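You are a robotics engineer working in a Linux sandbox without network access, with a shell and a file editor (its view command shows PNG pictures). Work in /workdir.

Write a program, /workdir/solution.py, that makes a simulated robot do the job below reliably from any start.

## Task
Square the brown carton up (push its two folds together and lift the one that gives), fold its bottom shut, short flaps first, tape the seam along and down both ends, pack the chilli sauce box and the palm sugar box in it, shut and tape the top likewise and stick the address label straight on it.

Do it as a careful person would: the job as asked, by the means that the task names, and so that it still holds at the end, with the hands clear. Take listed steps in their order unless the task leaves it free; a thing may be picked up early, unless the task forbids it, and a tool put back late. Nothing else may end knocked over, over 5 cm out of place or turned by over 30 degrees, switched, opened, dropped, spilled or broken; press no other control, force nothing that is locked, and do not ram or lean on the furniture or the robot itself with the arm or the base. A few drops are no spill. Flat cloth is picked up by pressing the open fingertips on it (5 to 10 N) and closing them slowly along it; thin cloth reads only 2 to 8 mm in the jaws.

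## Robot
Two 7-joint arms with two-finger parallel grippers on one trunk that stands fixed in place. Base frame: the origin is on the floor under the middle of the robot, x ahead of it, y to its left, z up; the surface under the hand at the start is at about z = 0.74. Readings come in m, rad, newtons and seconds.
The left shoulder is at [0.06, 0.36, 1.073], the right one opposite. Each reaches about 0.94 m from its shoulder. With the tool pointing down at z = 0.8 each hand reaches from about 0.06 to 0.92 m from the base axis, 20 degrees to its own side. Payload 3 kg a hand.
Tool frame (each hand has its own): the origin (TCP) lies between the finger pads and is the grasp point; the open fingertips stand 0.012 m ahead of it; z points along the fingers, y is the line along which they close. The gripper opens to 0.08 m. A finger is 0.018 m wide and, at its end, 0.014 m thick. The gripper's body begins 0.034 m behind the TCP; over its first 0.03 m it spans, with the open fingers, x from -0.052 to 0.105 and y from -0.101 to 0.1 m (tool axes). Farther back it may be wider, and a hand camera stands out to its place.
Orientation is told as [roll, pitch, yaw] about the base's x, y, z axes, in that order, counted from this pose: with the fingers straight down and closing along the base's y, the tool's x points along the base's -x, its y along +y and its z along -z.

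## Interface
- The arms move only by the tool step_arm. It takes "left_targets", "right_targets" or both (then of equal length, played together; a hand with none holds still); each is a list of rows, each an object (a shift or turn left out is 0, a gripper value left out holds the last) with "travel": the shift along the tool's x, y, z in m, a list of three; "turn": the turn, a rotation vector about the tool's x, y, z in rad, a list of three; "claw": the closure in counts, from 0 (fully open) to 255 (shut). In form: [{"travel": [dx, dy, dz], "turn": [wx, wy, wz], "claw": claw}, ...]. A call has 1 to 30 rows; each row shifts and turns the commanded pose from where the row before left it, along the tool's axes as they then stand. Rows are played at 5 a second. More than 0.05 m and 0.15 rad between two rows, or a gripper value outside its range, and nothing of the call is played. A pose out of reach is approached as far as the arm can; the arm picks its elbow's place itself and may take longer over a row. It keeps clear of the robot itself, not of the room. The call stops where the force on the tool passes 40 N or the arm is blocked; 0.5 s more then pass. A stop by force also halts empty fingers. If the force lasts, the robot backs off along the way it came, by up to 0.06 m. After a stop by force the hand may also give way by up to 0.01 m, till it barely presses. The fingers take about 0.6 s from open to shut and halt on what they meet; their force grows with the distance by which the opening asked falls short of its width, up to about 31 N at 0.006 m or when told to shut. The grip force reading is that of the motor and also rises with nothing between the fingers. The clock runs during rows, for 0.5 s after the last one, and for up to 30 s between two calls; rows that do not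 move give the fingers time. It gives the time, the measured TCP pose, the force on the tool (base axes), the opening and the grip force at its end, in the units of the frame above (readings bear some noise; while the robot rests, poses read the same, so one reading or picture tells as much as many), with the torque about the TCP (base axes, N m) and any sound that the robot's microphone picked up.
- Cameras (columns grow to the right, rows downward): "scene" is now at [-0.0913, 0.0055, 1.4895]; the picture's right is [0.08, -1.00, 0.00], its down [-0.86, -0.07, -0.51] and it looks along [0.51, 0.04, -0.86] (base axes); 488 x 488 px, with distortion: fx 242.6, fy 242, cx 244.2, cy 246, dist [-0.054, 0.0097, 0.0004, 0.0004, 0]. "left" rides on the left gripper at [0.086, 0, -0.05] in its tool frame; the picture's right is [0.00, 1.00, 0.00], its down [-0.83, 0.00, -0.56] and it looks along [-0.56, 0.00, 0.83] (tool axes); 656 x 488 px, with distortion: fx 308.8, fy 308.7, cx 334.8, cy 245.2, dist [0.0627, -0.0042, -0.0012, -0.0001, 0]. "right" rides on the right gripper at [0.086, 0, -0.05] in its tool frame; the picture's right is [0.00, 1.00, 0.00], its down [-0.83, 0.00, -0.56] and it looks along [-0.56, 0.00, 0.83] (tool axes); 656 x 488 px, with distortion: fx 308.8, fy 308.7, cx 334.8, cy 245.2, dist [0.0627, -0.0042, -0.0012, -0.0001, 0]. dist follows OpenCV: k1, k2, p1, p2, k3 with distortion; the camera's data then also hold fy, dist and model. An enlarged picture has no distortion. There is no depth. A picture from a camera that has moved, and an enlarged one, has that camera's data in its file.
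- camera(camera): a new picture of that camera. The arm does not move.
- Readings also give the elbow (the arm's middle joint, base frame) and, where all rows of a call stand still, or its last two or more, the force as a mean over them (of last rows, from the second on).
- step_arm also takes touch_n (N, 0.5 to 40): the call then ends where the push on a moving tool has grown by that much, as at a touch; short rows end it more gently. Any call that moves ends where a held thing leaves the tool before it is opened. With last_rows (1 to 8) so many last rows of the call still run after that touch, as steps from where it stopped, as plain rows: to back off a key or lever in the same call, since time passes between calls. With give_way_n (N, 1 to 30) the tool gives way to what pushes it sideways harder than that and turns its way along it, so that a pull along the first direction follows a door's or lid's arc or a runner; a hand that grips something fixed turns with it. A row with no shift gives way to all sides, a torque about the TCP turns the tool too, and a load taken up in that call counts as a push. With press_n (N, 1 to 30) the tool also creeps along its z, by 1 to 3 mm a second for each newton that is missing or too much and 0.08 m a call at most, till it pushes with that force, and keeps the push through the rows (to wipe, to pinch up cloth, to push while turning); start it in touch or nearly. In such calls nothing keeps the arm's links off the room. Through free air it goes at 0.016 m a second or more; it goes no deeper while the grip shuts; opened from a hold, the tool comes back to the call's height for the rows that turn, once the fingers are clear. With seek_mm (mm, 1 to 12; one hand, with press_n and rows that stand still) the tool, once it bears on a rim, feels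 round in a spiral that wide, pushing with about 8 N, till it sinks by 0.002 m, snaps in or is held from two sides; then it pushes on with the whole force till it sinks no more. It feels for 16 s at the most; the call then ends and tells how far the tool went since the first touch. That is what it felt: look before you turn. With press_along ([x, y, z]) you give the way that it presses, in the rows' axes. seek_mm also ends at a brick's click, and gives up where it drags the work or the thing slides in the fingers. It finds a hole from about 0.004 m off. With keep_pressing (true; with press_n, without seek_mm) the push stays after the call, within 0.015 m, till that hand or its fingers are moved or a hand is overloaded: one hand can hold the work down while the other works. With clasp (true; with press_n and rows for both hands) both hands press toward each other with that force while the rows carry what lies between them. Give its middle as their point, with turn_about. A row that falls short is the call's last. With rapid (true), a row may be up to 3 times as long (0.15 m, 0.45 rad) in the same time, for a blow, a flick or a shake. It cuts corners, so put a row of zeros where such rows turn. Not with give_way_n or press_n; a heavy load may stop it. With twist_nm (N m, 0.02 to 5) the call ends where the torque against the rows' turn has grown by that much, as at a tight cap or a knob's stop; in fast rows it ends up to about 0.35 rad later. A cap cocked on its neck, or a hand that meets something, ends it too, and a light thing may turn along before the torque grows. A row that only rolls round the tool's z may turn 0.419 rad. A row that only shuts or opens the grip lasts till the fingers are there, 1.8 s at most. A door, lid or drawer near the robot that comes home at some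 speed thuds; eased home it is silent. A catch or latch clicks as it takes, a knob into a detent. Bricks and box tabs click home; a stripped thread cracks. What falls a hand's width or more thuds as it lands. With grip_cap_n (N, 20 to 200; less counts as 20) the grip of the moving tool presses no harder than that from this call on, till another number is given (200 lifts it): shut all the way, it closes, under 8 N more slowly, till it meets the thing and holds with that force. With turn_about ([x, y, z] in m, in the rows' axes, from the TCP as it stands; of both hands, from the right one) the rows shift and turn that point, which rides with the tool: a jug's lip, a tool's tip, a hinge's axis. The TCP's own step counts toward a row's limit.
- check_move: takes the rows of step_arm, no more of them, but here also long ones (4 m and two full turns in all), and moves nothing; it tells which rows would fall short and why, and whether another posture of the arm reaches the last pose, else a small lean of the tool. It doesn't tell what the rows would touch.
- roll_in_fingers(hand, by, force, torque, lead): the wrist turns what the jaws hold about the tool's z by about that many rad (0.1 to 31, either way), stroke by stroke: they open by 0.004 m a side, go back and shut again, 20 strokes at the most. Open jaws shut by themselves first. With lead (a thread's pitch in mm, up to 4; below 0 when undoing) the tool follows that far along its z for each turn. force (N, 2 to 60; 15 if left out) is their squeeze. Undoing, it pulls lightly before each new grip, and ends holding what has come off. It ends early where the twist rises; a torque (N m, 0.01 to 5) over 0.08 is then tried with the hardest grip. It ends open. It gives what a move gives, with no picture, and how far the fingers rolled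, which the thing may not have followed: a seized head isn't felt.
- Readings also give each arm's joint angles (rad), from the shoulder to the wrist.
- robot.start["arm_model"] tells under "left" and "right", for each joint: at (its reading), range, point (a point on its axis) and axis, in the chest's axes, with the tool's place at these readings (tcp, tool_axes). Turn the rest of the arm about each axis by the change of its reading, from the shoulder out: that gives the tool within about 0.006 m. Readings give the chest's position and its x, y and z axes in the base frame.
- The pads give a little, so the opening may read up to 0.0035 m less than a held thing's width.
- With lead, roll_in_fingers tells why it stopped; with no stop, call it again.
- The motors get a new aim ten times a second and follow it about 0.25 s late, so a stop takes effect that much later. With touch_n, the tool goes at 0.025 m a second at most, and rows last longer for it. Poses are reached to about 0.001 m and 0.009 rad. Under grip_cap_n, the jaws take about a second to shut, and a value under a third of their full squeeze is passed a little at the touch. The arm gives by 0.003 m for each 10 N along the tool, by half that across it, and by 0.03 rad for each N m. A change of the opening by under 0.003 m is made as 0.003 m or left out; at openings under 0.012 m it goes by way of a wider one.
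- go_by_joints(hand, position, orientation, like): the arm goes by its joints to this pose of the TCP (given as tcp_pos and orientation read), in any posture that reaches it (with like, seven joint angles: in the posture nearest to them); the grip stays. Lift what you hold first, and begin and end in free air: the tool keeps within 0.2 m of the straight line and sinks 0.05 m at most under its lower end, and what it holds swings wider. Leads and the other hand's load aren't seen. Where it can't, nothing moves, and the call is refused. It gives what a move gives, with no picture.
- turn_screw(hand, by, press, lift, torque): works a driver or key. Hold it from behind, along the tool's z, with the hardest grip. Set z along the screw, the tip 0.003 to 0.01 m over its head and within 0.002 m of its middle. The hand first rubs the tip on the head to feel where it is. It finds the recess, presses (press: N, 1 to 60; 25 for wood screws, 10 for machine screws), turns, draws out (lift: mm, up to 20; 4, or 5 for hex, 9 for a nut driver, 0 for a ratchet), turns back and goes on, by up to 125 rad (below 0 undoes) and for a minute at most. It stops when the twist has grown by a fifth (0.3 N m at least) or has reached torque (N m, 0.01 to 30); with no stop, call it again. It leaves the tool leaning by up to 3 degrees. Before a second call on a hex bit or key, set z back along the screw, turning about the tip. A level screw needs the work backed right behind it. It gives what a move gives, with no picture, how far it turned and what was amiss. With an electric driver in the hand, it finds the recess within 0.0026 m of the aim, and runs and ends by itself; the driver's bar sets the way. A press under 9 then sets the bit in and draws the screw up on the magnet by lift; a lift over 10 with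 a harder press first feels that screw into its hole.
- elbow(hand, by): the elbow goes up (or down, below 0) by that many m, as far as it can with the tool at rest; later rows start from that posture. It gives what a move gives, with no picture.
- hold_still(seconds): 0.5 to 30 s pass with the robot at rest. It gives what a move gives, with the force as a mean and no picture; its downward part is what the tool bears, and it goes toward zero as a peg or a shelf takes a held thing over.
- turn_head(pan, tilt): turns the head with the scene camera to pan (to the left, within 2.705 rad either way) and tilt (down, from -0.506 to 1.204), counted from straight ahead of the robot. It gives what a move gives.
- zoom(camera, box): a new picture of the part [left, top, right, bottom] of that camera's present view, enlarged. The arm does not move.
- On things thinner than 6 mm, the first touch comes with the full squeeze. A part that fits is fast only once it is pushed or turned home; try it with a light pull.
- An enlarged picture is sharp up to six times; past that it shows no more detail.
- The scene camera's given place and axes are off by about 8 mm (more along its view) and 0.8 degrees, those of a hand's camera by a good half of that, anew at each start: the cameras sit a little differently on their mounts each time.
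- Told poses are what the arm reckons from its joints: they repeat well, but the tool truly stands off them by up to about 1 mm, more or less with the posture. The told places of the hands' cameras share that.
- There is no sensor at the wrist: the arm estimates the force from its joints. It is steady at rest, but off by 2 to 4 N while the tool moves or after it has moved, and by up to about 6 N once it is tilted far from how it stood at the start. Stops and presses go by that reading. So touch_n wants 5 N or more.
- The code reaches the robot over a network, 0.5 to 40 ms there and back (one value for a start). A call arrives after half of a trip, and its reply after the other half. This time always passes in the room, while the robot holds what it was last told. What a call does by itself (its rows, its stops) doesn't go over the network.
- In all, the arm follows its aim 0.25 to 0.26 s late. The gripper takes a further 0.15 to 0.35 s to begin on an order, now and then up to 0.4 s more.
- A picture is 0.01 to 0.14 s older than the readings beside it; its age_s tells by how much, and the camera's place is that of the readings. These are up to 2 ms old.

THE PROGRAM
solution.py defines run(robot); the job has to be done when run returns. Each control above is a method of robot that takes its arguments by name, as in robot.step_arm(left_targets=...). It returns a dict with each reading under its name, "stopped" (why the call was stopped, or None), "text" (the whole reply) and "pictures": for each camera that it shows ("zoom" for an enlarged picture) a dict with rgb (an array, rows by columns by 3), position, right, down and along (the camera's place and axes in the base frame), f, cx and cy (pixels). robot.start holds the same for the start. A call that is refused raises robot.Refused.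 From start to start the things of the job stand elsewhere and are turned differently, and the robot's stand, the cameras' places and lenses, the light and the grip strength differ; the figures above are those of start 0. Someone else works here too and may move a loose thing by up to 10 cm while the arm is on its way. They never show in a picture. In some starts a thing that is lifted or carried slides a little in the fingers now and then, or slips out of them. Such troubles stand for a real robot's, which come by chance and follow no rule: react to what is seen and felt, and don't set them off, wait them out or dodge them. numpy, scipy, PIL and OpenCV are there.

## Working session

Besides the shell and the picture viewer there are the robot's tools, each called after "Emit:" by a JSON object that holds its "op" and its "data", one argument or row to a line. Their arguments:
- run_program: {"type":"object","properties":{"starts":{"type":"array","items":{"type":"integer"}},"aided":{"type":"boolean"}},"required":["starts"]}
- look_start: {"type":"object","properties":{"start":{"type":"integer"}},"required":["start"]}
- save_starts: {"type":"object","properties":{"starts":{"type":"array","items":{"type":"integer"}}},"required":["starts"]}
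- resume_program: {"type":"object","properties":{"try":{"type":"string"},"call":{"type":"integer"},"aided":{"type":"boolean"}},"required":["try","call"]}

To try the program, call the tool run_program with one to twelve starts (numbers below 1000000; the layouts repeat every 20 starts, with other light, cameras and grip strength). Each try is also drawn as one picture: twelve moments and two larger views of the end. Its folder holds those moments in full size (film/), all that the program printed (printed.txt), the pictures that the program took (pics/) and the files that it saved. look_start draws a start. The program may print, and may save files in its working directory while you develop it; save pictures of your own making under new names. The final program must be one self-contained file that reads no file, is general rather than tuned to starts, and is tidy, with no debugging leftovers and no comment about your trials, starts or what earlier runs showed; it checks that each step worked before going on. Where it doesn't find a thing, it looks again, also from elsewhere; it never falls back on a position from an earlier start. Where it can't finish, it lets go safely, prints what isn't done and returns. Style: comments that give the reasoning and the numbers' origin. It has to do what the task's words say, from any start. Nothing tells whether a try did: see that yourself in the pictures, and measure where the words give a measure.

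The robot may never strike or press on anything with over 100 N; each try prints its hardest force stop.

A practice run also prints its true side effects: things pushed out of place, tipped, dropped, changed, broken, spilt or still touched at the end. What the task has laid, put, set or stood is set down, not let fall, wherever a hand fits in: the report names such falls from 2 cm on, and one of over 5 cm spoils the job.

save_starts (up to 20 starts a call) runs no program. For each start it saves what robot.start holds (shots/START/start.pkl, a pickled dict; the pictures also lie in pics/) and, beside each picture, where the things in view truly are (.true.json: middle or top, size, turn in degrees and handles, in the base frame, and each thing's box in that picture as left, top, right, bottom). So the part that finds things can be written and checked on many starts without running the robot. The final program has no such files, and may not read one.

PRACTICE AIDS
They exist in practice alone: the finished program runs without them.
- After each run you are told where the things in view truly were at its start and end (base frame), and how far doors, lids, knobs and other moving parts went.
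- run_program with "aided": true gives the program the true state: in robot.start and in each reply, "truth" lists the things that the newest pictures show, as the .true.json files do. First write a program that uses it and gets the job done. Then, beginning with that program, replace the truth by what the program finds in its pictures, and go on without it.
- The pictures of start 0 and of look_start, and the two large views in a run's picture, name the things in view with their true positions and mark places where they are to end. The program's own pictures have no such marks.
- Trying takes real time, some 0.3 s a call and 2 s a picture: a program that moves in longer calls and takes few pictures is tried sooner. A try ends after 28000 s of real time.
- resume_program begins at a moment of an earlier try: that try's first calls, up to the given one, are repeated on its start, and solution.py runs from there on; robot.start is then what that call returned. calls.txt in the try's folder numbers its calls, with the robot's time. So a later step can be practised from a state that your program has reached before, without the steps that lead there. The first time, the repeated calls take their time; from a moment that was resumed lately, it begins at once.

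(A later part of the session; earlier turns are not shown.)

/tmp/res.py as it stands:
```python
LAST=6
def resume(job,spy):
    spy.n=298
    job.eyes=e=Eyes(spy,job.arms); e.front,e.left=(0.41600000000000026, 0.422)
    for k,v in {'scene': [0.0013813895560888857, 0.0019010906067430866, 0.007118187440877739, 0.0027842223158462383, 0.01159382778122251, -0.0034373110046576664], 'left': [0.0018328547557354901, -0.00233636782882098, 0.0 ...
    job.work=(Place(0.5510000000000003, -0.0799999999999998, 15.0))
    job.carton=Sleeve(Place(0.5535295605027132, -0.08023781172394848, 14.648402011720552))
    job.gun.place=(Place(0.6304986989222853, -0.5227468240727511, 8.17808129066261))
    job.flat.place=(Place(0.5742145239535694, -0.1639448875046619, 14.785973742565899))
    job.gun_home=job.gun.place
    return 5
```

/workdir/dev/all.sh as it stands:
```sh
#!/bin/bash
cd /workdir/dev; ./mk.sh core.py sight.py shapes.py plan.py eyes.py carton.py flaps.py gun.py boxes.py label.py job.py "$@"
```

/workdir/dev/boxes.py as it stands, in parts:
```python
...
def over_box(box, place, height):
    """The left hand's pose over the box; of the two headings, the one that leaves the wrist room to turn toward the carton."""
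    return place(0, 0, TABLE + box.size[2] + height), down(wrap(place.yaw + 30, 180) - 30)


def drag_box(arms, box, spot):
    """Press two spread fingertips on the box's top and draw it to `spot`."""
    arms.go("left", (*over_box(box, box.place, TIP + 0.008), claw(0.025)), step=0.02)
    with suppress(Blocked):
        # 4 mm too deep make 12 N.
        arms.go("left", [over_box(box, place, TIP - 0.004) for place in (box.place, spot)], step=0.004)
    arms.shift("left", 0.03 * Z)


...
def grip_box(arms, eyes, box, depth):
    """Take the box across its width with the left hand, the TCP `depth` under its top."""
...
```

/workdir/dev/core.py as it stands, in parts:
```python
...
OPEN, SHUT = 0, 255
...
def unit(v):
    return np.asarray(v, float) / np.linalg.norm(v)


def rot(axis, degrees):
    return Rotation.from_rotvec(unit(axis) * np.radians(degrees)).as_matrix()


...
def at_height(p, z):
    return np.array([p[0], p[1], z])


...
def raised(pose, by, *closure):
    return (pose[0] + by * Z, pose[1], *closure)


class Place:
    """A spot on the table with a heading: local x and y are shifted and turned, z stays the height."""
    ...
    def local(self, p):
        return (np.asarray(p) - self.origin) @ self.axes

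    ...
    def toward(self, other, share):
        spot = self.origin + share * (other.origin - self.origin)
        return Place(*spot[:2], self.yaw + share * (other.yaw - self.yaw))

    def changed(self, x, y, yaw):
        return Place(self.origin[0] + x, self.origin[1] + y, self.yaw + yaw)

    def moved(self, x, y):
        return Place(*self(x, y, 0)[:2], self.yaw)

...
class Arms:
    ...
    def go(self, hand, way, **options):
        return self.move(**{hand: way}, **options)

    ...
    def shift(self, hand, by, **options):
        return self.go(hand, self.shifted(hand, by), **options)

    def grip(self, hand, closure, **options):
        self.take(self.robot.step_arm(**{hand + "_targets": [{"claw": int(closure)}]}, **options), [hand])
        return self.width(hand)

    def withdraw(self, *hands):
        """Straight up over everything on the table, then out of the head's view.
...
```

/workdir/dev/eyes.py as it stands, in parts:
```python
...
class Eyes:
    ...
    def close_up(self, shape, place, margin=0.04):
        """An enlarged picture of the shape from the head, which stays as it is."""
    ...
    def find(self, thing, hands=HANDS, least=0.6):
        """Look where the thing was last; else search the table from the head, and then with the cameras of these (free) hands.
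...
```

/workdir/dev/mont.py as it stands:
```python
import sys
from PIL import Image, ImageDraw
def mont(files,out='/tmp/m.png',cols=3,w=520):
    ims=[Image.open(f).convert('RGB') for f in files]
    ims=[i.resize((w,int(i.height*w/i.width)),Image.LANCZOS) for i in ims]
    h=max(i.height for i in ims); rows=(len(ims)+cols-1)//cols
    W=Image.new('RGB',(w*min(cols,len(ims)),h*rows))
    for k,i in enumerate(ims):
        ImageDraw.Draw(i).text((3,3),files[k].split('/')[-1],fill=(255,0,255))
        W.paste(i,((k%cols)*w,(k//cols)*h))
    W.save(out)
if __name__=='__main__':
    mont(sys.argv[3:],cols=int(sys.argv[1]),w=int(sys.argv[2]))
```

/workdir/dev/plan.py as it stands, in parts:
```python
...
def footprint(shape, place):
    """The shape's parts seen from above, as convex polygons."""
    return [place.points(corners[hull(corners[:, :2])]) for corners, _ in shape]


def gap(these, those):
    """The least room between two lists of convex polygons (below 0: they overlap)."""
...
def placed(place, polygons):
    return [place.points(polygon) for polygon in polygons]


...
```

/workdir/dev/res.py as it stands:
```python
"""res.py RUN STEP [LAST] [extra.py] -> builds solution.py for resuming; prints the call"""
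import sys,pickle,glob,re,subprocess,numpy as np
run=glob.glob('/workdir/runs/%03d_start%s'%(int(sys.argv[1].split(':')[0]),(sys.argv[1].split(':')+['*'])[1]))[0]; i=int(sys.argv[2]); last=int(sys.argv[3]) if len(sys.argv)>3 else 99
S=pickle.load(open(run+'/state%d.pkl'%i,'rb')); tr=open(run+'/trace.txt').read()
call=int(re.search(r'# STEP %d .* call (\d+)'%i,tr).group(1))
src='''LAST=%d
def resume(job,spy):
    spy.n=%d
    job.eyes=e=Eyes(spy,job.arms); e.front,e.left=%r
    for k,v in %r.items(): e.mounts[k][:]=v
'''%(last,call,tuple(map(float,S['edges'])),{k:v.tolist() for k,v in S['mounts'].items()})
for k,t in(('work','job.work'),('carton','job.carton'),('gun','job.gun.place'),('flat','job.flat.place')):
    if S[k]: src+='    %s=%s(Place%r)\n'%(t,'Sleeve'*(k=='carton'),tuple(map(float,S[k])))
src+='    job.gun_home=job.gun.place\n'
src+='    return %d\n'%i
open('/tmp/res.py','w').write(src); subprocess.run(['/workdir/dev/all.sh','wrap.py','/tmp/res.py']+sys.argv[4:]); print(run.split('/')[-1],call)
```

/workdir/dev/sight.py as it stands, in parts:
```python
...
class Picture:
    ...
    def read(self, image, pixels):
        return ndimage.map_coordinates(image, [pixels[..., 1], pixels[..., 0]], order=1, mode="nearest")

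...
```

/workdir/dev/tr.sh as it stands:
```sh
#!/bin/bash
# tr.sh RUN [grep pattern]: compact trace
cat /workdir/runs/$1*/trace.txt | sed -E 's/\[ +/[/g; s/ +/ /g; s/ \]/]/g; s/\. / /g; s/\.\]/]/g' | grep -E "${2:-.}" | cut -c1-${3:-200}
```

Emit:
{"op": "resume_program", "data": {
  "try": "104_start505",
  "call": 298,
  "aided": true
}}

```text
start 505: the program ran to its end; ended at 572 s after 49 calls; force stops 0; side effects: none; picture: runs/108_start505/film.png
truly, at the start (base frame, m): brown carton middle [0.582, -0.121, 0.742], turned -85.0 degrees; chilli sauce box middle [0.558, 0.119, 0.775], turned 170.0 degrees; brown carton inside top [0.538, -0.124, 0.828], turned -85.0 degrees; palm sugar box middle [0.578, 0.225, 0.765], turned 10.0 degrees; address label middle [0.725, 0.155, 0.815], turned -90.0 degrees; brown carton back bottom flap middle [0.502, -0.298, 0.752], turned to 0.0 degrees (shut 90.0, open 0.0); brown carton back wall middle [0.596, -0.29, 0.752], turned to 178.0 degrees (shut 90.0, open 0.0); brown carton front bottom flap middle [0.489, -0.128, 0.742], turned to 0.0 degrees (shut 90.0, open 0.0); brown carton left bottom flap middle [0.49, -0.093, 0.749], turned to 0.0 degrees (shut 90.0, open 0.0); label feeder middle [0.751, 0.155, 0.777], turned -90.0 degrees; brown carton left wall middle [0.58, -0.086, 0.749], turned to 2.0 degrees (shut 90.0, open 0.0); brown carton back top flap middle [0.689, -0.283, 0.752], turned to 0.0 degrees (shut 90.0, open 0.0); brown carton front top flap middle [0.676, -0.113, 0.742], turned to 0.0 degrees (shut 90.0, open 0.0); brown carton left top flap middle [0.669, -0.079, 0.749], turned to 0.0 degrees (shut 90.0, open 0.0)
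truly, at the end (base frame, m): brown carton middle [0.467, -0.104, 0.792], turned 104.0 degrees; chilli sauce box middle [0.605, -0.086, 0.782], turned 105.0 degrees; brown carton inside top [0.552, -0.083, 0.748], turned 104.0 degrees; palm sugar box middle [0.606, 0.293, 0.765], turned -30.0 degrees; address label middle [0.725, 0.155, 0.815], turned -90.0 degrees; brown carton right top flap middle [0.523, 0.037, 0.882], turned to 0.0 degrees (shut 90.0, open 0.0); red tape gun middle [0.628, -0.521, 0.769], turned 9.0 degrees; brown carton left top flap middle [0.58, -0.2, 0.882], turned to 0.0 degrees (shut 90.0, open 0.0); brown carton right wall middle [0.523, 0.037, 0.792], turned to 88.7 degrees (shut 90.0, open 0.0)
truly, parts that move: brown carton back bottom flap turns from 90 (shut) to 0 (open) degrees: 0 at the start, 0 to 90 on the way, 90 at the end; brown carton back wall turns from 90 (shut) to 0 (open) degrees: 178 at the start, 91.3 to 178 on the way, 91.3 at the end; brown carton front bottom flap turns from 90 (shut) to 0 (open) degrees: 0 at the start, 0 to 90 on the way, 90 at the end; brown carton left bottom flap turns from 90 (shut) to 0 (open) degrees: 0 at the start, 0 to 89.7 on the way, 89.7 at the end; brown carton left wall turns from 90 (shut) to 0 (open) degrees: 2 at the start, 2 to 88.7 on the way, 88.7 at the end; brown carton back top flap turns from 90 (shut) to 0 (open) degrees: 0 at the start, -42.5 to 0 on the way, -42 at the end; brown carton front top flap turns from 90 (shut) to 0 (open) degrees: 0 at the start, -43.7 to 0 on the way, -43.3 at the end; brown carton left top flap turns from 90 (shut) to 0 (open) degrees: 0 at the start, 0 to 0 on the way, 0 at the end
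done t=572 calls 347 real 56
```

```bash
cd /workdir; ls runs/108_start505/pics | grep png; rm -f /tmp/m.png; python3 dev/mont.py 4 400 $(ls runs/108_start505/pics/*left.png | tail -8)
```

```text
343_zoom.png
345_scene.png
346_scene.png
347_zoom.png
350_scene.png
351_zoom.png
352_scene.png
353_zoom.png
355_left.png
359_left.png
366_zoom.png
367_zoom.png
368_scene.png
369_zoom.png
370_zoom.png
372_left.png
376_left.png
380_left.png
382_zoom.png
389_left.png
393_zoom.png
```

View /tmp/m.png

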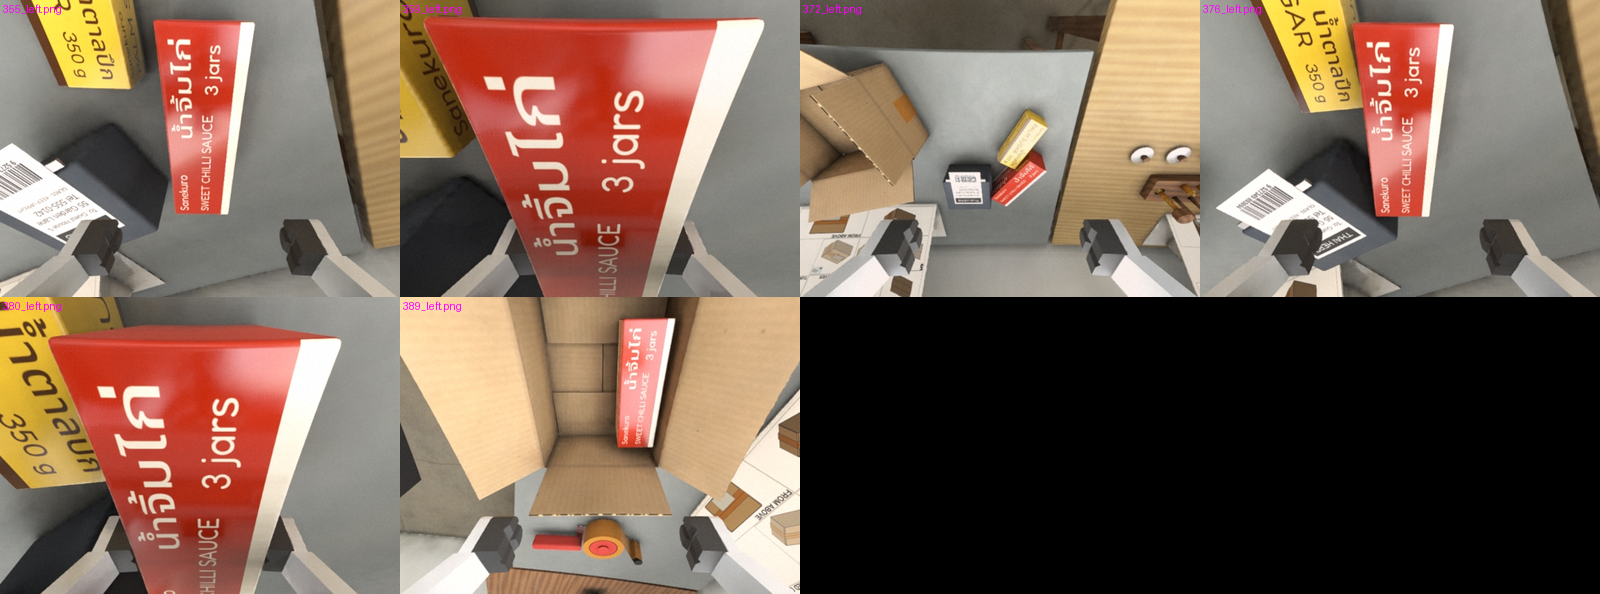

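```bash
cd /workdir/dev; cat > /tmp/xside.py <<'E'
def extra(job,spy):
    a,e,b=job.arms,job.eyes,job.chilli
    job.feeder.place=e.find(job.label); e.find(job.sugar); e.find(b); grip_box(a,e,b,0.008)
    p,R=a.aim['left']
    S=min((rot(b.place.axes@X,s*46)@R for s in (1,-1)),key=lambda S:S[1,2])
    side=-unit(at_height(S[:,2],0))
    a.go('left',[(p+.03*Z,R),(p+.03*Z+.01*side,S)],step=.02); a.go('left',(p+.002*Z+.01*side,S),step=.003,touch_n=6)
    a.grip('left',OPEN); a.shift('left',.08*side+.005*Z,step=.01); a.shift('left',-.06*S[:,2]+.02*Z); a.withdraw(); e.close_up(b.shape,b.place,0.1)
E
python3 res.py 104:505 5 7 /tmp/xside.py
```

```text
1761 /workdir/solution.py
104_start505 298
```

Emit:
{"op": "resume_program", "data": {
  "try": "104_start505",
  "call": 298,
  "aided": true
}}

```text
start 505: the program ran to its end; ended at 545 s after 25 calls; force stops 0; side effects: none; picture: runs/109_start505/film.png
truly, at the start (base frame, m): brown carton middle [0.582, -0.121, 0.742], turned -85.0 degrees; chilli sauce box middle [0.558, 0.119, 0.775], turned 170.0 degrees; brown carton inside top [0.538, -0.124, 0.828], turned -85.0 degrees; palm sugar box middle [0.578, 0.225, 0.765], turned 10.0 degrees; address label middle [0.725, 0.155, 0.815], turned -90.0 degrees; brown carton back bottom flap middle [0.502, -0.298, 0.752], turned to 0.0 degrees (shut 90.0, open 0.0); brown carton back wall middle [0.596, -0.29, 0.752], turned to 178.0 degrees (shut 90.0, open 0.0); brown carton front bottom flap middle [0.489, -0.128, 0.742], turned to 0.0 degrees (shut 90.0, open 0.0); brown carton left bottom flap middle [0.49, -0.093, 0.749], turned to 0.0 degrees (shut 90.0, open 0.0); label feeder middle [0.751, 0.155, 0.777], turned -90.0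 degrees; brown carton left wall middle [0.58, -0.086, 0.749], turned to 2.0 degrees (shut 90.0, open 0.0); brown carton back top flap middle [0.689, -0.283, 0.752], turned to 0.0 degrees (shut 90.0, open 0.0); brown carton front top flap middle [0.676, -0.113, 0.742], turned to 0.0 degrees (shut 90.0, open 0.0); brown carton left top flap middle [0.669, -0.079, 0.749], turned to 0.0 degrees (shut 90.0, open 0.0)
truly, at the end (base frame, m): brown carton middle [0.47, -0.104, 0.792], turned 105.0 degrees; chilli sauce box middle [0.752, 0.326, 0.767], turned 150.0 degrees; brown carton inside top [0.554, -0.081, 0.748], turned 105.0 degrees; palm sugar box middle [0.606, 0.293, 0.765], turned -30.0 degrees; address label middle [0.725, 0.155, 0.815], turned -90.0 degrees; brown carton right top flap middle [0.522, 0.038, 0.882], turned to 0.0 degrees (shut 90.0, open 0.0); red tape gun middle [0.628, -0.521, 0.769], turned 9.0 degrees; brown carton left top flap middle [0.585, -0.197, 0.882], turned to 0.0 degrees (shut 90.0, open 0.0); brown carton right wall middle [0.522, 0.038, 0.792], turned to 88.7 degrees (shut 90.0, open 0.0)
truly, parts that move: brown carton back bottom flap turns from 90 (shut) to 0 (open) degrees: 0 at the start, 0 to 90 on the way, 90 at the end; brown carton back wall turns from 90 (shut) to 0 (open) degrees: 178 at the start, 91.3 to 178 on the way, 91.3 at the end; brown carton front bottom flap turns from 90 (shut) to 0 (open) degrees: 0 at the start, 0 to 0 on the way, 0 at the end; brown carton left bottom flap turns from 90 (shut) to 0 (open) degrees: 0 at the start, 0 to 0 on the way, 0 at the end; brown carton left wall turns from 90 (shut) to 0 (open) degrees: 2 at the start, 2 to 2 on the way, 2 at the end; brown carton back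 top flap turns from 90 (shut) to 0 (open) degrees: 0 at the start, -42.5 to 0 on the way, -42.5 at the end; brown carton front top flap turns from 90 (shut) to 0 (open) degrees: 0 at the start, 0 to 0 on the way, 0 at the end; brown carton left top flap turns from 90 (shut) to 0 (open) degrees: 0 at the start, 0 to 0 on the way, 0 at the end
TROUBLE call 318 left hand out of reach, approached as far as the arm can: row 6 (row 6: the arm is stretched; short by 0.009 m and 0.0 rad) [('extra', 1759), ('shift', 227), ('go', 220), ('move', 177), ('take', 202)]
```

```bash
cd /workdir/dev; python3 - <<'E'
s=open('/tmp/xside.py').read()
s=s.replace("a.grip('left',OPEN); a.shift('left',.08*side+.005*Z,step=.01); a.shift('left',-.06*S[:,2]+.02*Z); a.withdraw(); e.close_up(b.shape,b.place,0.1)",
"a.grip('left',OPEN)\n    with suppress(Short): a.shift('left',.08*side+.005*Z,step=.01)\n    a.shift('left',.06*Z-.03*X); a.withdraw(); e.close_up(b.shape,b.place,0.1)")
open('/tmp/xside.py','w').write(s)
E
python3 res.py 104:505 5 8 /tmp/xside.py
```

```text
1763 /workdir/solution.py
104_start505 298
```

Emit:
{"op": "resume_program", "data": {
  "try": "104_start505",
  "call": 298,
  "aided": true
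}}

```text
start 505: the program ran to its end; ended at 677 s after 105 calls; force stops 0; side effects: kit carton back top is still touched; kit carton front top is still touched; picture: runs/110_start505/film.png
truly, at the start (base frame, m): brown carton middle [0.582, -0.121, 0.742], turned -85.0 degrees; chilli sauce box middle [0.558, 0.119, 0.775], turned 170.0 degrees; brown carton inside top [0.538, -0.124, 0.828], turned -85.0 degrees; palm sugar box middle [0.578, 0.225, 0.765], turned 10.0 degrees; address label middle [0.725, 0.155, 0.815], turned -90.0 degrees; brown carton back bottom flap middle [0.502, -0.298, 0.752], turned to 0.0 degrees (shut 90.0, open 0.0); brown carton back wall middle [0.596, -0.29, 0.752], turned to 178.0 degrees (shut 90.0, open 0.0); brown carton front bottom flap middle [0.489, -0.128, 0.742], turned to 0.0 degrees (shut 90.0, open 0.0); brown carton left bottom flap middle [0.49, -0.093, 0.749], turned to 0.0 degrees (shut 90.0, open 0.0); label feeder middle [0.751, 0.155, 0.777], turned -90.0 degrees; brown carton left wall middle [0.58, -0.086, 0.749], turned to 2.0 degrees (shut 90.0, open 0.0); brown carton back top flap middle [0.689, -0.283, 0.752], turned to 0.0 degrees (shut 90.0, open 0.0); brown carton front top flap middle [0.676, -0.113, 0.742], turned to 0.0 degrees (shut 90.0, open 0.0); brown carton left top flap middle [0.669, -0.079, 0.749], turned to 0.0 degrees (shut 90.0, open 0.0)
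truly, at the end (base frame, m): brown carton middle [0.469, -0.104, 0.792], turned 104.0 degrees; chilli sauce box middle [0.601, -0.087, 0.775], turned 105.0 degrees; brown carton inside top [0.553, -0.083, 0.748], turned 104.0 degrees; palm sugar box middle [0.518, -0.109, 0.772], turned -75.0 degrees; brown carton right top flap middle [0.534, -0.004, 0.839], turned to 89.7 degrees (shut 90.0, open 0.0); brown carton right wall middle [0.522, 0.037, 0.792], turned to 88.7 degrees (shut 90.0, open 0.0); brown carton back top flap middle [0.594, -0.068, 0.844], turned to 89.0 degrees (shut 90.0, open 0.0); brown carton front top flap middle [0.511, -0.093, 0.844], turned to 89.0 degrees (shut 90.0, open 0.0); brown carton right bottom flap middle [0.534, -0.004, 0.745], turned to 89.7 degrees (shut 90.0, open 0.0); brown carton back wall middle [0.636, -0.058, 0.792], turned to 91.3 degrees (shut 90.0, open 0.0); brown carton back bottom flap middle [0.594, -0.068, 0.742], turned to 90.0 degrees (shut 90.0, open 0.0); brown carton front bottom flap middle [0.511, -0.093, 0.742], turned to 90.0 degrees (shut 90.0, open 0.0); brown carton left top flap middle [0.571, -0.157, 0.839], turned to 89.7 degrees (shut 90.0, open 0.0); brown carton left bottom flap middle [0.571, -0.157, 0.745], turned to 89.7 degrees (shut 90.0, open 0.0); brown carton left wall middle [0.583, -0.199, 0.792], turned to 88.7 degrees (shut 90.0, open 0.0); label feeder middle [0.751, 0.155, 0.777], turned -90.0 degrees
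truly, parts that move: brown carton back bottom flap turns from 90 (shut) to 0 (open) degrees: 0 at the start, 0 to 90 on the way, 90 at the end; brown carton back wall turns from 90 (shut) to 0 (open) degrees: 178 at the start, 91.3 to 178 on the way, 91.3 at the end; brown carton front bottom flap turns from 90 (shut) to 0 (open) degrees: 0 at the start, 0 to 90 on the way, 90 at the end; brown carton left bottom flap turns from 90 (shut) to 0 (open) degrees: 0 at the start, 0 to 89.7 on the way, 89.7 at the end; brown carton left wall turns from 90 (shut) to 0 (open) degrees: 2 at the start, 2 to 88.7 on the way, 88.7 at the end; brown carton back top flap turns from 90 (shut) to 0 (open) degrees: 0 at the start, -42.5 to 89.2 on the way, 89 at the end; brown carton front top flap turns from 90 (shut) to 0 (open) degrees: 0 at the start, -58.2 to 89.2 on the way, 89 at the end; brown carton left top flap turns from 90 (shut) to 0 (open) degrees: 0 at the start, 0 to 89.7 on the way, 89.7 at the end
done t=677 calls 403 real 196
```

```bash
cd /workdir/dev; cat > /tmp/xdrag.py <<'E'
def extra(job,spy):
    a,e,b=job.arms,job.eyes,job.sugar
    job.feeder.place=e.find(job.label); e.find(b); c=e.find(job.chilli)
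    print('sugar',b.place,'chilli',c)
    side=np.sign(c.local(b.place.origin)[1]) or 1
    spot=max((c.moved(-0.03,s*0.062) for s in (1,-1)),key=lambda p:gap([placed(p,[footprint(b.shape,Place(0,0))[0]])[0]],job.feeder.footprint()))
    print('spot',spot)
    mid=b.place.toward(spot,0.5).changed(-0.03,0.03,0)
    for goal in (Place(*spot.moved(-0.16,0).origin[:2],spot.yaw),spot):
        a.go('left',raised(over_box(b,b.place,0),0.1,OPEN))
        drag_box(a,b,goal); a.withdraw(); print('now',e.find(b),'goal',goal)
    print('chilli',e.find(job.chilli))
    old=globals()['drag_box']
    def spy_drag(arms,box,spot):
        print('DRAG',box.name,box.place,'->',spot); old(arms,box,spot)
    globals()['drag_box']=spy_drag
E
python3 res.py 104:505 5 7 /tmp/xdrag.py; cat plan.py
```

```text
1769 /workdir/solution.py
104_start505 298
# ---------------------------------------------------------------- room on the table
def patch(xs, ys):
    return block(xs, ys, (TABLE,))[[0, 2, 3, 1]]


def footprint(shape, place):
    """The shape's parts seen from above, as convex polygons."""
    return [place.points(corners[hull(corners[:, :2])]) for corners, _ in shape]


def gap(these, those):
    """The least room between two lists of convex polygons (below 0: they overlap)."""
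    def apart(a, b):
        sides = np.roll(a, -1, 0) - a
        outward = np.column_stack([sides[:, 1], -sides[:, 0]]) / np.linalg.norm(sides, axis=1)[:, None]
        return ((b @ outward.T).min(0) - (a * outward).sum(1)).max()

    return min(max(apart(a[:, :2], b[:, :2]), apart(b[:, :2], a[:, :2])) for a in these for b in those)


# What the carton, the hands and the left wrist sweep round the work place, lower than the other things' tops.
WORK_ROOM = [patch((-0.15, 0.15), (-0.295, 0.25)), patch((-0.105, 0.105), (-0.345, 0.31))]
WRIST_ROOM = [patch((-0.06, 0.1), (0.31, 0.46))]
# What the open fingers need round a box's middle.
FINGER_ROOM = [patch((-0.02, 0.02), (-0.06, 0.06))]
# What the left hand and its camera sweep before the label, in the label's place.
LABEL_ROOM = [patch((-0.2, 0), (-0.05, 0.115))]


def placed(place, polygons):
    return [place.points(polygon) for polygon in polygons]


def choose_work_place(front, fixed):
    """Near the table's front edge, and as near as `fixed` things allow to where both arms have most range in their joints."""
    def cost(place):
        room = gap(placed(place, WORK_ROOM + WRIST_ROOM), fixed)
        return abs(place.origin[0] - 0.5) + abs(place.origin[1] + 0.08) + 0.004 * abs(place.yaw - 15) + 20 * max(0.015 - room, 0)

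    # The standing carton's near corner lies 0.12 before its middle.
    return min((Place(front + x, y, yaw) for x in (0.135, 0.15) for y in np.arange(-0.34, 0.02, 0.01) for yaw in (5, 10, 15, 20)), key=cost)


def choose_sliding_way(start, goal, fixed):
    """The flat carton's places from `start` to `goal`, by a detour where it would otherwise rub on `fixed` things."""
    def way(between):
        return [a.toward(b, share) for a, b in ((start, between), (between, goal)) for share in (0.25, 0.5, 0.75, 1)]

    def cost(change):
        rooms = [gap(footprint(FLAT_ROUGH, place), fixed) for place in way(half.changed(*change))]
        return np.hypot(*change[:2]) + 0.001 * abs(change[2]) + 20 * np.maximum(0.015 - np.array(rooms), 0).sum()

    half, turn = start.toward(goal, 0.5), goal.yaw - start.yaw
    changes = [(x, y, share * turn) for x in (-0.03, 0, 0.03) for y in np.arange(-0.15, 0.07, 0.03) for share in (-0.5, 0, 0.5)]
    return [start, *way(half.changed(*min(changes, key=cost)))]


def on_table(foot, front, left):
    """How far a footprint lies inside the table's front and left edges."""
    return min(foot[0][:, 0].min() - front, left - foot[0][:, 1].max())


def choose_parking(box, taken, front, left):
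    """The nearest spot at the table's left end that is clear of `taken` and leaves room for the fingers."""
    def cost(place):
        foot = footprint(box.shape, place)
        room = min(gap(foot, taken + others), gap(placed(place, FINGER_ROOM), others) + 0.01, on_table(foot, front, left) + 0.01)
        return np.linalg.norm(place.origin - box.place.origin) + 0.001 * abs(place.yaw + 45) + 20 * max(0.025 - room, 0)

    others = box.neighbours()
    spots = grid(front + np.arange(0.04, 0.5, 0.015), left - np.arange(0.04, 0.25, 0.015), 0).reshape(-1, 3)
    spots = spots[np.linalg.norm(spots - SHOULDER["left"], axis=1) < 0.77]  # the reach of a hand that points down
    return min((Place(x, y, yaw) for x, y, _ in spots for yaw in (-90, -60, -30, 0, 15)), key=cost)


def choose_free_spot(box, level, front, left):
    """The nearest spot that the box can be drawn to where nothing beside it reaches up to the fingers' `level`."""
    def cost(place):
        rubbing = now - min(gap(footprint(box.shape, box.place.toward(place, share)), others) for share in (0.25, 0.5, 1))
        crowded = 0.005 - gap(placed(place, FINGER_ROOM), box.neighbours(level))
        overhang = -0.015 - on_table(footprint(box.shape, place), front, left)
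        return np.linalg.norm(place.origin - box.place.origin) + 20 * np.maximum((rubbing, crowded, overhang), 0).sum()

    others = box.neighbours()
    now = min(gap(box.footprint(), others), 0.005)
    return min((box.place.moved(x, y) for x in np.arange(-0.12, 0.13, 0.02) for y in np.arange(-0.05, 0.06, 0.01)), key=cost)
```

Emit:
{"op": "resume_program", "data": {
  "try": "104_start505",
  "call": 298,
  "aided": true
}}

```text
start 505: the program ran to its end; ended at 603 s after 66 calls; force stops 1, the hardest at 40 N; side effects: none; picture: runs/111_start505/film.png
truly, at the start (base frame, m): brown carton middle [0.582, -0.121, 0.742], turned -85.0 degrees; chilli sauce box middle [0.558, 0.119, 0.775], turned 170.0 degrees; brown carton inside top [0.538, -0.124, 0.828], turned -85.0 degrees; palm sugar box middle [0.578, 0.225, 0.765], turned 10.0 degrees; address label middle [0.725, 0.155, 0.815], turned -90.0 degrees; brown carton back bottom flap middle [0.502, -0.298, 0.752], turned to 0.0 degrees (shut 90.0, open 0.0); brown carton back wall middle [0.596, -0.29, 0.752], turned to 178.0 degrees (shut 90.0, open 0.0); brown carton front bottom flap middle [0.489, -0.128, 0.742], turned to 0.0 degrees (shut 90.0, open 0.0); brown carton left bottom flap middle [0.49, -0.093, 0.749], turned to 0.0 degrees (shut 90.0, open 0.0); label feeder middle [0.751, 0.155, 0.777], turned -90.0 degrees; brown carton left wall middle [0.58, -0.086, 0.749], turned to 2.0 degrees (shut 90.0, open 0.0); brown carton back top flap middle [0.689, -0.283, 0.752], turned to 0.0 degrees (shut 90.0, open 0.0); brown carton front top flap middle [0.676, -0.113, 0.742], turned to 0.0 degrees (shut 90.0, open 0.0); brown carton left top flap middle [0.669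, -0.079, 0.749], turned to 0.0 degrees (shut 90.0, open 0.0)
truly, at the end (base frame, m): brown carton middle [0.465, -0.104, 0.792], turned 103.0 degrees; chilli sauce box middle [0.603, -0.086, 0.782], turned 104.0 degrees; brown carton inside top [0.55, -0.084, 0.748], turned 103.0 degrees; palm sugar box middle [0.517, -0.11, 0.772], turned -76.0 degrees; address label middle [0.725, 0.155, 0.815], turned -90.0 degrees; brown carton right top flap middle [0.521, 0.036, 0.882], turned to 0.0 degrees (shut 90.0, open 0.0); red tape gun middle [0.628, -0.521, 0.769], turned 9.0 degrees; brown carton left top flap middle [0.577, -0.201, 0.882], turned to 0.0 degrees (shut 90.0, open 0.0); brown carton right wall middle [0.521, 0.037, 0.792], turned to 88.7 degrees (shut 90.0, open 0.0)
truly, parts that move: brown carton back bottom flap turns from 90 (shut) to 0 (open) degrees: 0 at the start, 0 to 90 on the way, 90 at the end; brown carton back wall turns from 90 (shut) to 0 (open) degrees: 178 at the start, 91.3 to 178 on the way, 91.3 at the end; brown carton front bottom flap turns from 90 (shut) to 0 (open) degrees: 0 at the start, 0 to 90 on the way, 90 at the end; brown carton left bottom flap turns from 90 (shut) to 0 (open) degrees: 0 at the start, 0 to 89.7 on the way, 89.7 at the end; brown carton left wall turns from 90 (shut) to 0 (open) degrees: 2 at the start, 2 to 88.7 on the way, 88.7 at the end; brown carton back top flap turns from 90 (shut) to 0 (open) degrees: 0 at the start, -42.5 to 0 on the way, -41.9 at the end; brown carton front top flap turns from 90 (shut) to 0 (open) degrees: 0 at the start, -62.2 to 0 on the way, -43.7 at the end; brown carton left top flap turns from 90 (shut) to 0 (open) degrees: 0 at the start, 0 to 0 on the way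, 0 at the end
sugar (0.6070, 0.2931, -29.5 deg) chilli (0.7411, 0.3072, -29.3 deg)
spot (0.7453, 0.3759, -29.3 deg)
now (0.5987, 0.4178, -52.2 deg) goal (0.6057, 0.4542, -29.3 deg)
SPY 321  drag_box:1300 stopped in row 5 (left hand): the force on the tool passed its limit at 40 N (the readings are from after the stop); the commanded pose is now the measured one ['stops so far: 1, the hardest at 40 N']
now (0.5988, 0.4179, -52.8 deg) goal (0.7453, 0.3759, -29.3 deg)
chilli (0.7449, 0.3143, -34.8 deg)
done t=603 calls 364 real 103
```

```bash
cd /workdir; ls runs/111_start505/pics | grep png | tr '\n' ' '; cd dev; ./tr.sh 111_start505 | sed -n 1,30p | cut -c1-200; cd ..; rm -f /tmp/m.png; python3 dev/mont.py 4 400 $(ls runs/111_start505/pics/*.png | head -16)
```

```text
343_zoom.png 345_scene.png 346_scene.png 347_zoom.png 350_scene.png 351_zoom.png 352_scene.png 353_zoom.png 361_zoom.png 362_scene.png 363_zoom.png 370_zoom.png 371_zoom.png 372_zoom.png 374_left.png 378_left.png 380_zoom.png 388_left.png 391_zoom.png 392_zoom.png 394_left.png 398_left.png 400_zoom.png 407_left.png 411_zoom.png 299 520 turn __init__:644 
300 camera __init__:645 scene
301 camera guesses pictures:673 scene
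302 zoom find guesses:687 scene
303 521 step find withdraw:242 l[0.42 0.33 1.12] F[1 1 -1] w0.0000 q[0 -0.6 0 2.5 0 1.2 0.1] 
304 521 go_b find withdraw:243 l[0.42 0.33 1.11] F[0 -0 -1] w0.0000 q[0 -0.6 0 2.6 0 1.2 0.1] 
# find label (0.7253, 0.1547, 0.1 deg) err 0.3 -0.3 0.1 1.00
305 camera guesses pictures:673 scene
306 zoom find guesses:687 scene
# find palm (0.6070, 0.2931, -29.5 deg) err 0.8 0.5 0.5 0.79
307 camera guesses pictures:673 scene
308 zoom find guesses:687 scene
# find chilli (0.7411, 0.3072, -29.3 deg) err -0.5 0.7 0.7 0.75
309 524 step :0 l[0.606 0.292 0.89] F[1 1 -1] w0.0800 q[0.1 0.3 0 2.2 -0 0.7 -0.4] 
310 525 step drag_box:1297 l[0.607 0.292 0.81] F[-0 0 -2] w0.0256 q[0.1 0.5 0 2.2 -0 0.5 -0.4] 
311 532 step drag_box:1300 l[0.606 0.396 0.802] F[2 -6 10] w0.0266 q[-0.1 0.5 0 2.2 -0 0.5 -0.6] 
312 535 step drag_box:1300 l[0.605 0.454 0.802] F[2 -0 9] w0.0258 q[-0.2 0.5 0 2.2 0 0.5 -0.7] 
313 536 step drag_box:1301 l[0.604 0.453 0.828] F[-0 2 -1] w0.0256 q[-0.2 0.4 0 2.2 -0 0.5 -0.7] 
314 538 step withdraw:242 l[0.512 0.392 1.119] F[2 3 -1] w0.0256 q[-0.1 -0.3 0.1 2.3 0 1.2 -0.6] 
315 540 go_b withdraw:243 l[0.42 0.33 1.11] F[1 2 -1] w0.0256 q[0 -0.6 0 2.6 0 1.2 0.1] 
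316 zoom find guesses:681 scene
317 camera guesses pictures:673 scene
318 zoom find guesses:687 scene
# find palm (0.5987, 0.4178, -52.2 deg) err 0.5 0.4 0.8 0.64
319 542 step :0 l[0.598 0.419 0.889] F[-0 1 -1] w0.0800 q[0 0.3 -0.1 2.2 0.1 0.6 -1.1] 
320 543 step drag_box:1297 l[0.599 0.419 0.809] F[2 1 0] w0.0250 q[0 0.4 -0.1 2.2 0.1 0.5 -1.1] 
321 545 step drag_box:1300 l[0.6 0.419 0.802] F[1 0 1] w0.0250 q[-0 0.5 -0.1 2.2 0.1 0.5 -1.1] stopped in row 5 (left hand): the force on the tool passed its limit at 40 N (the readings are from after
322 545 step drag_box:1301 l[0.6 0.42 0.832] F[2 0 -2] w0.0250 q[0 0.4 -0.1 2.2 0.1 0.5 -1.1] 
323 547 step withdraw:242 l[0.51 0.375 1.119] F[3 2 -2] w0.0250 q[0 -0.3 -0.1 2.3 -0 1.2 -0.9] 
324 549 go_b withdraw:243 l[0.42 0.33 1.11] F[2 2 -1] w0.0250 q[0 -0.6 0 2.6 0 1.2 0.1] 
```

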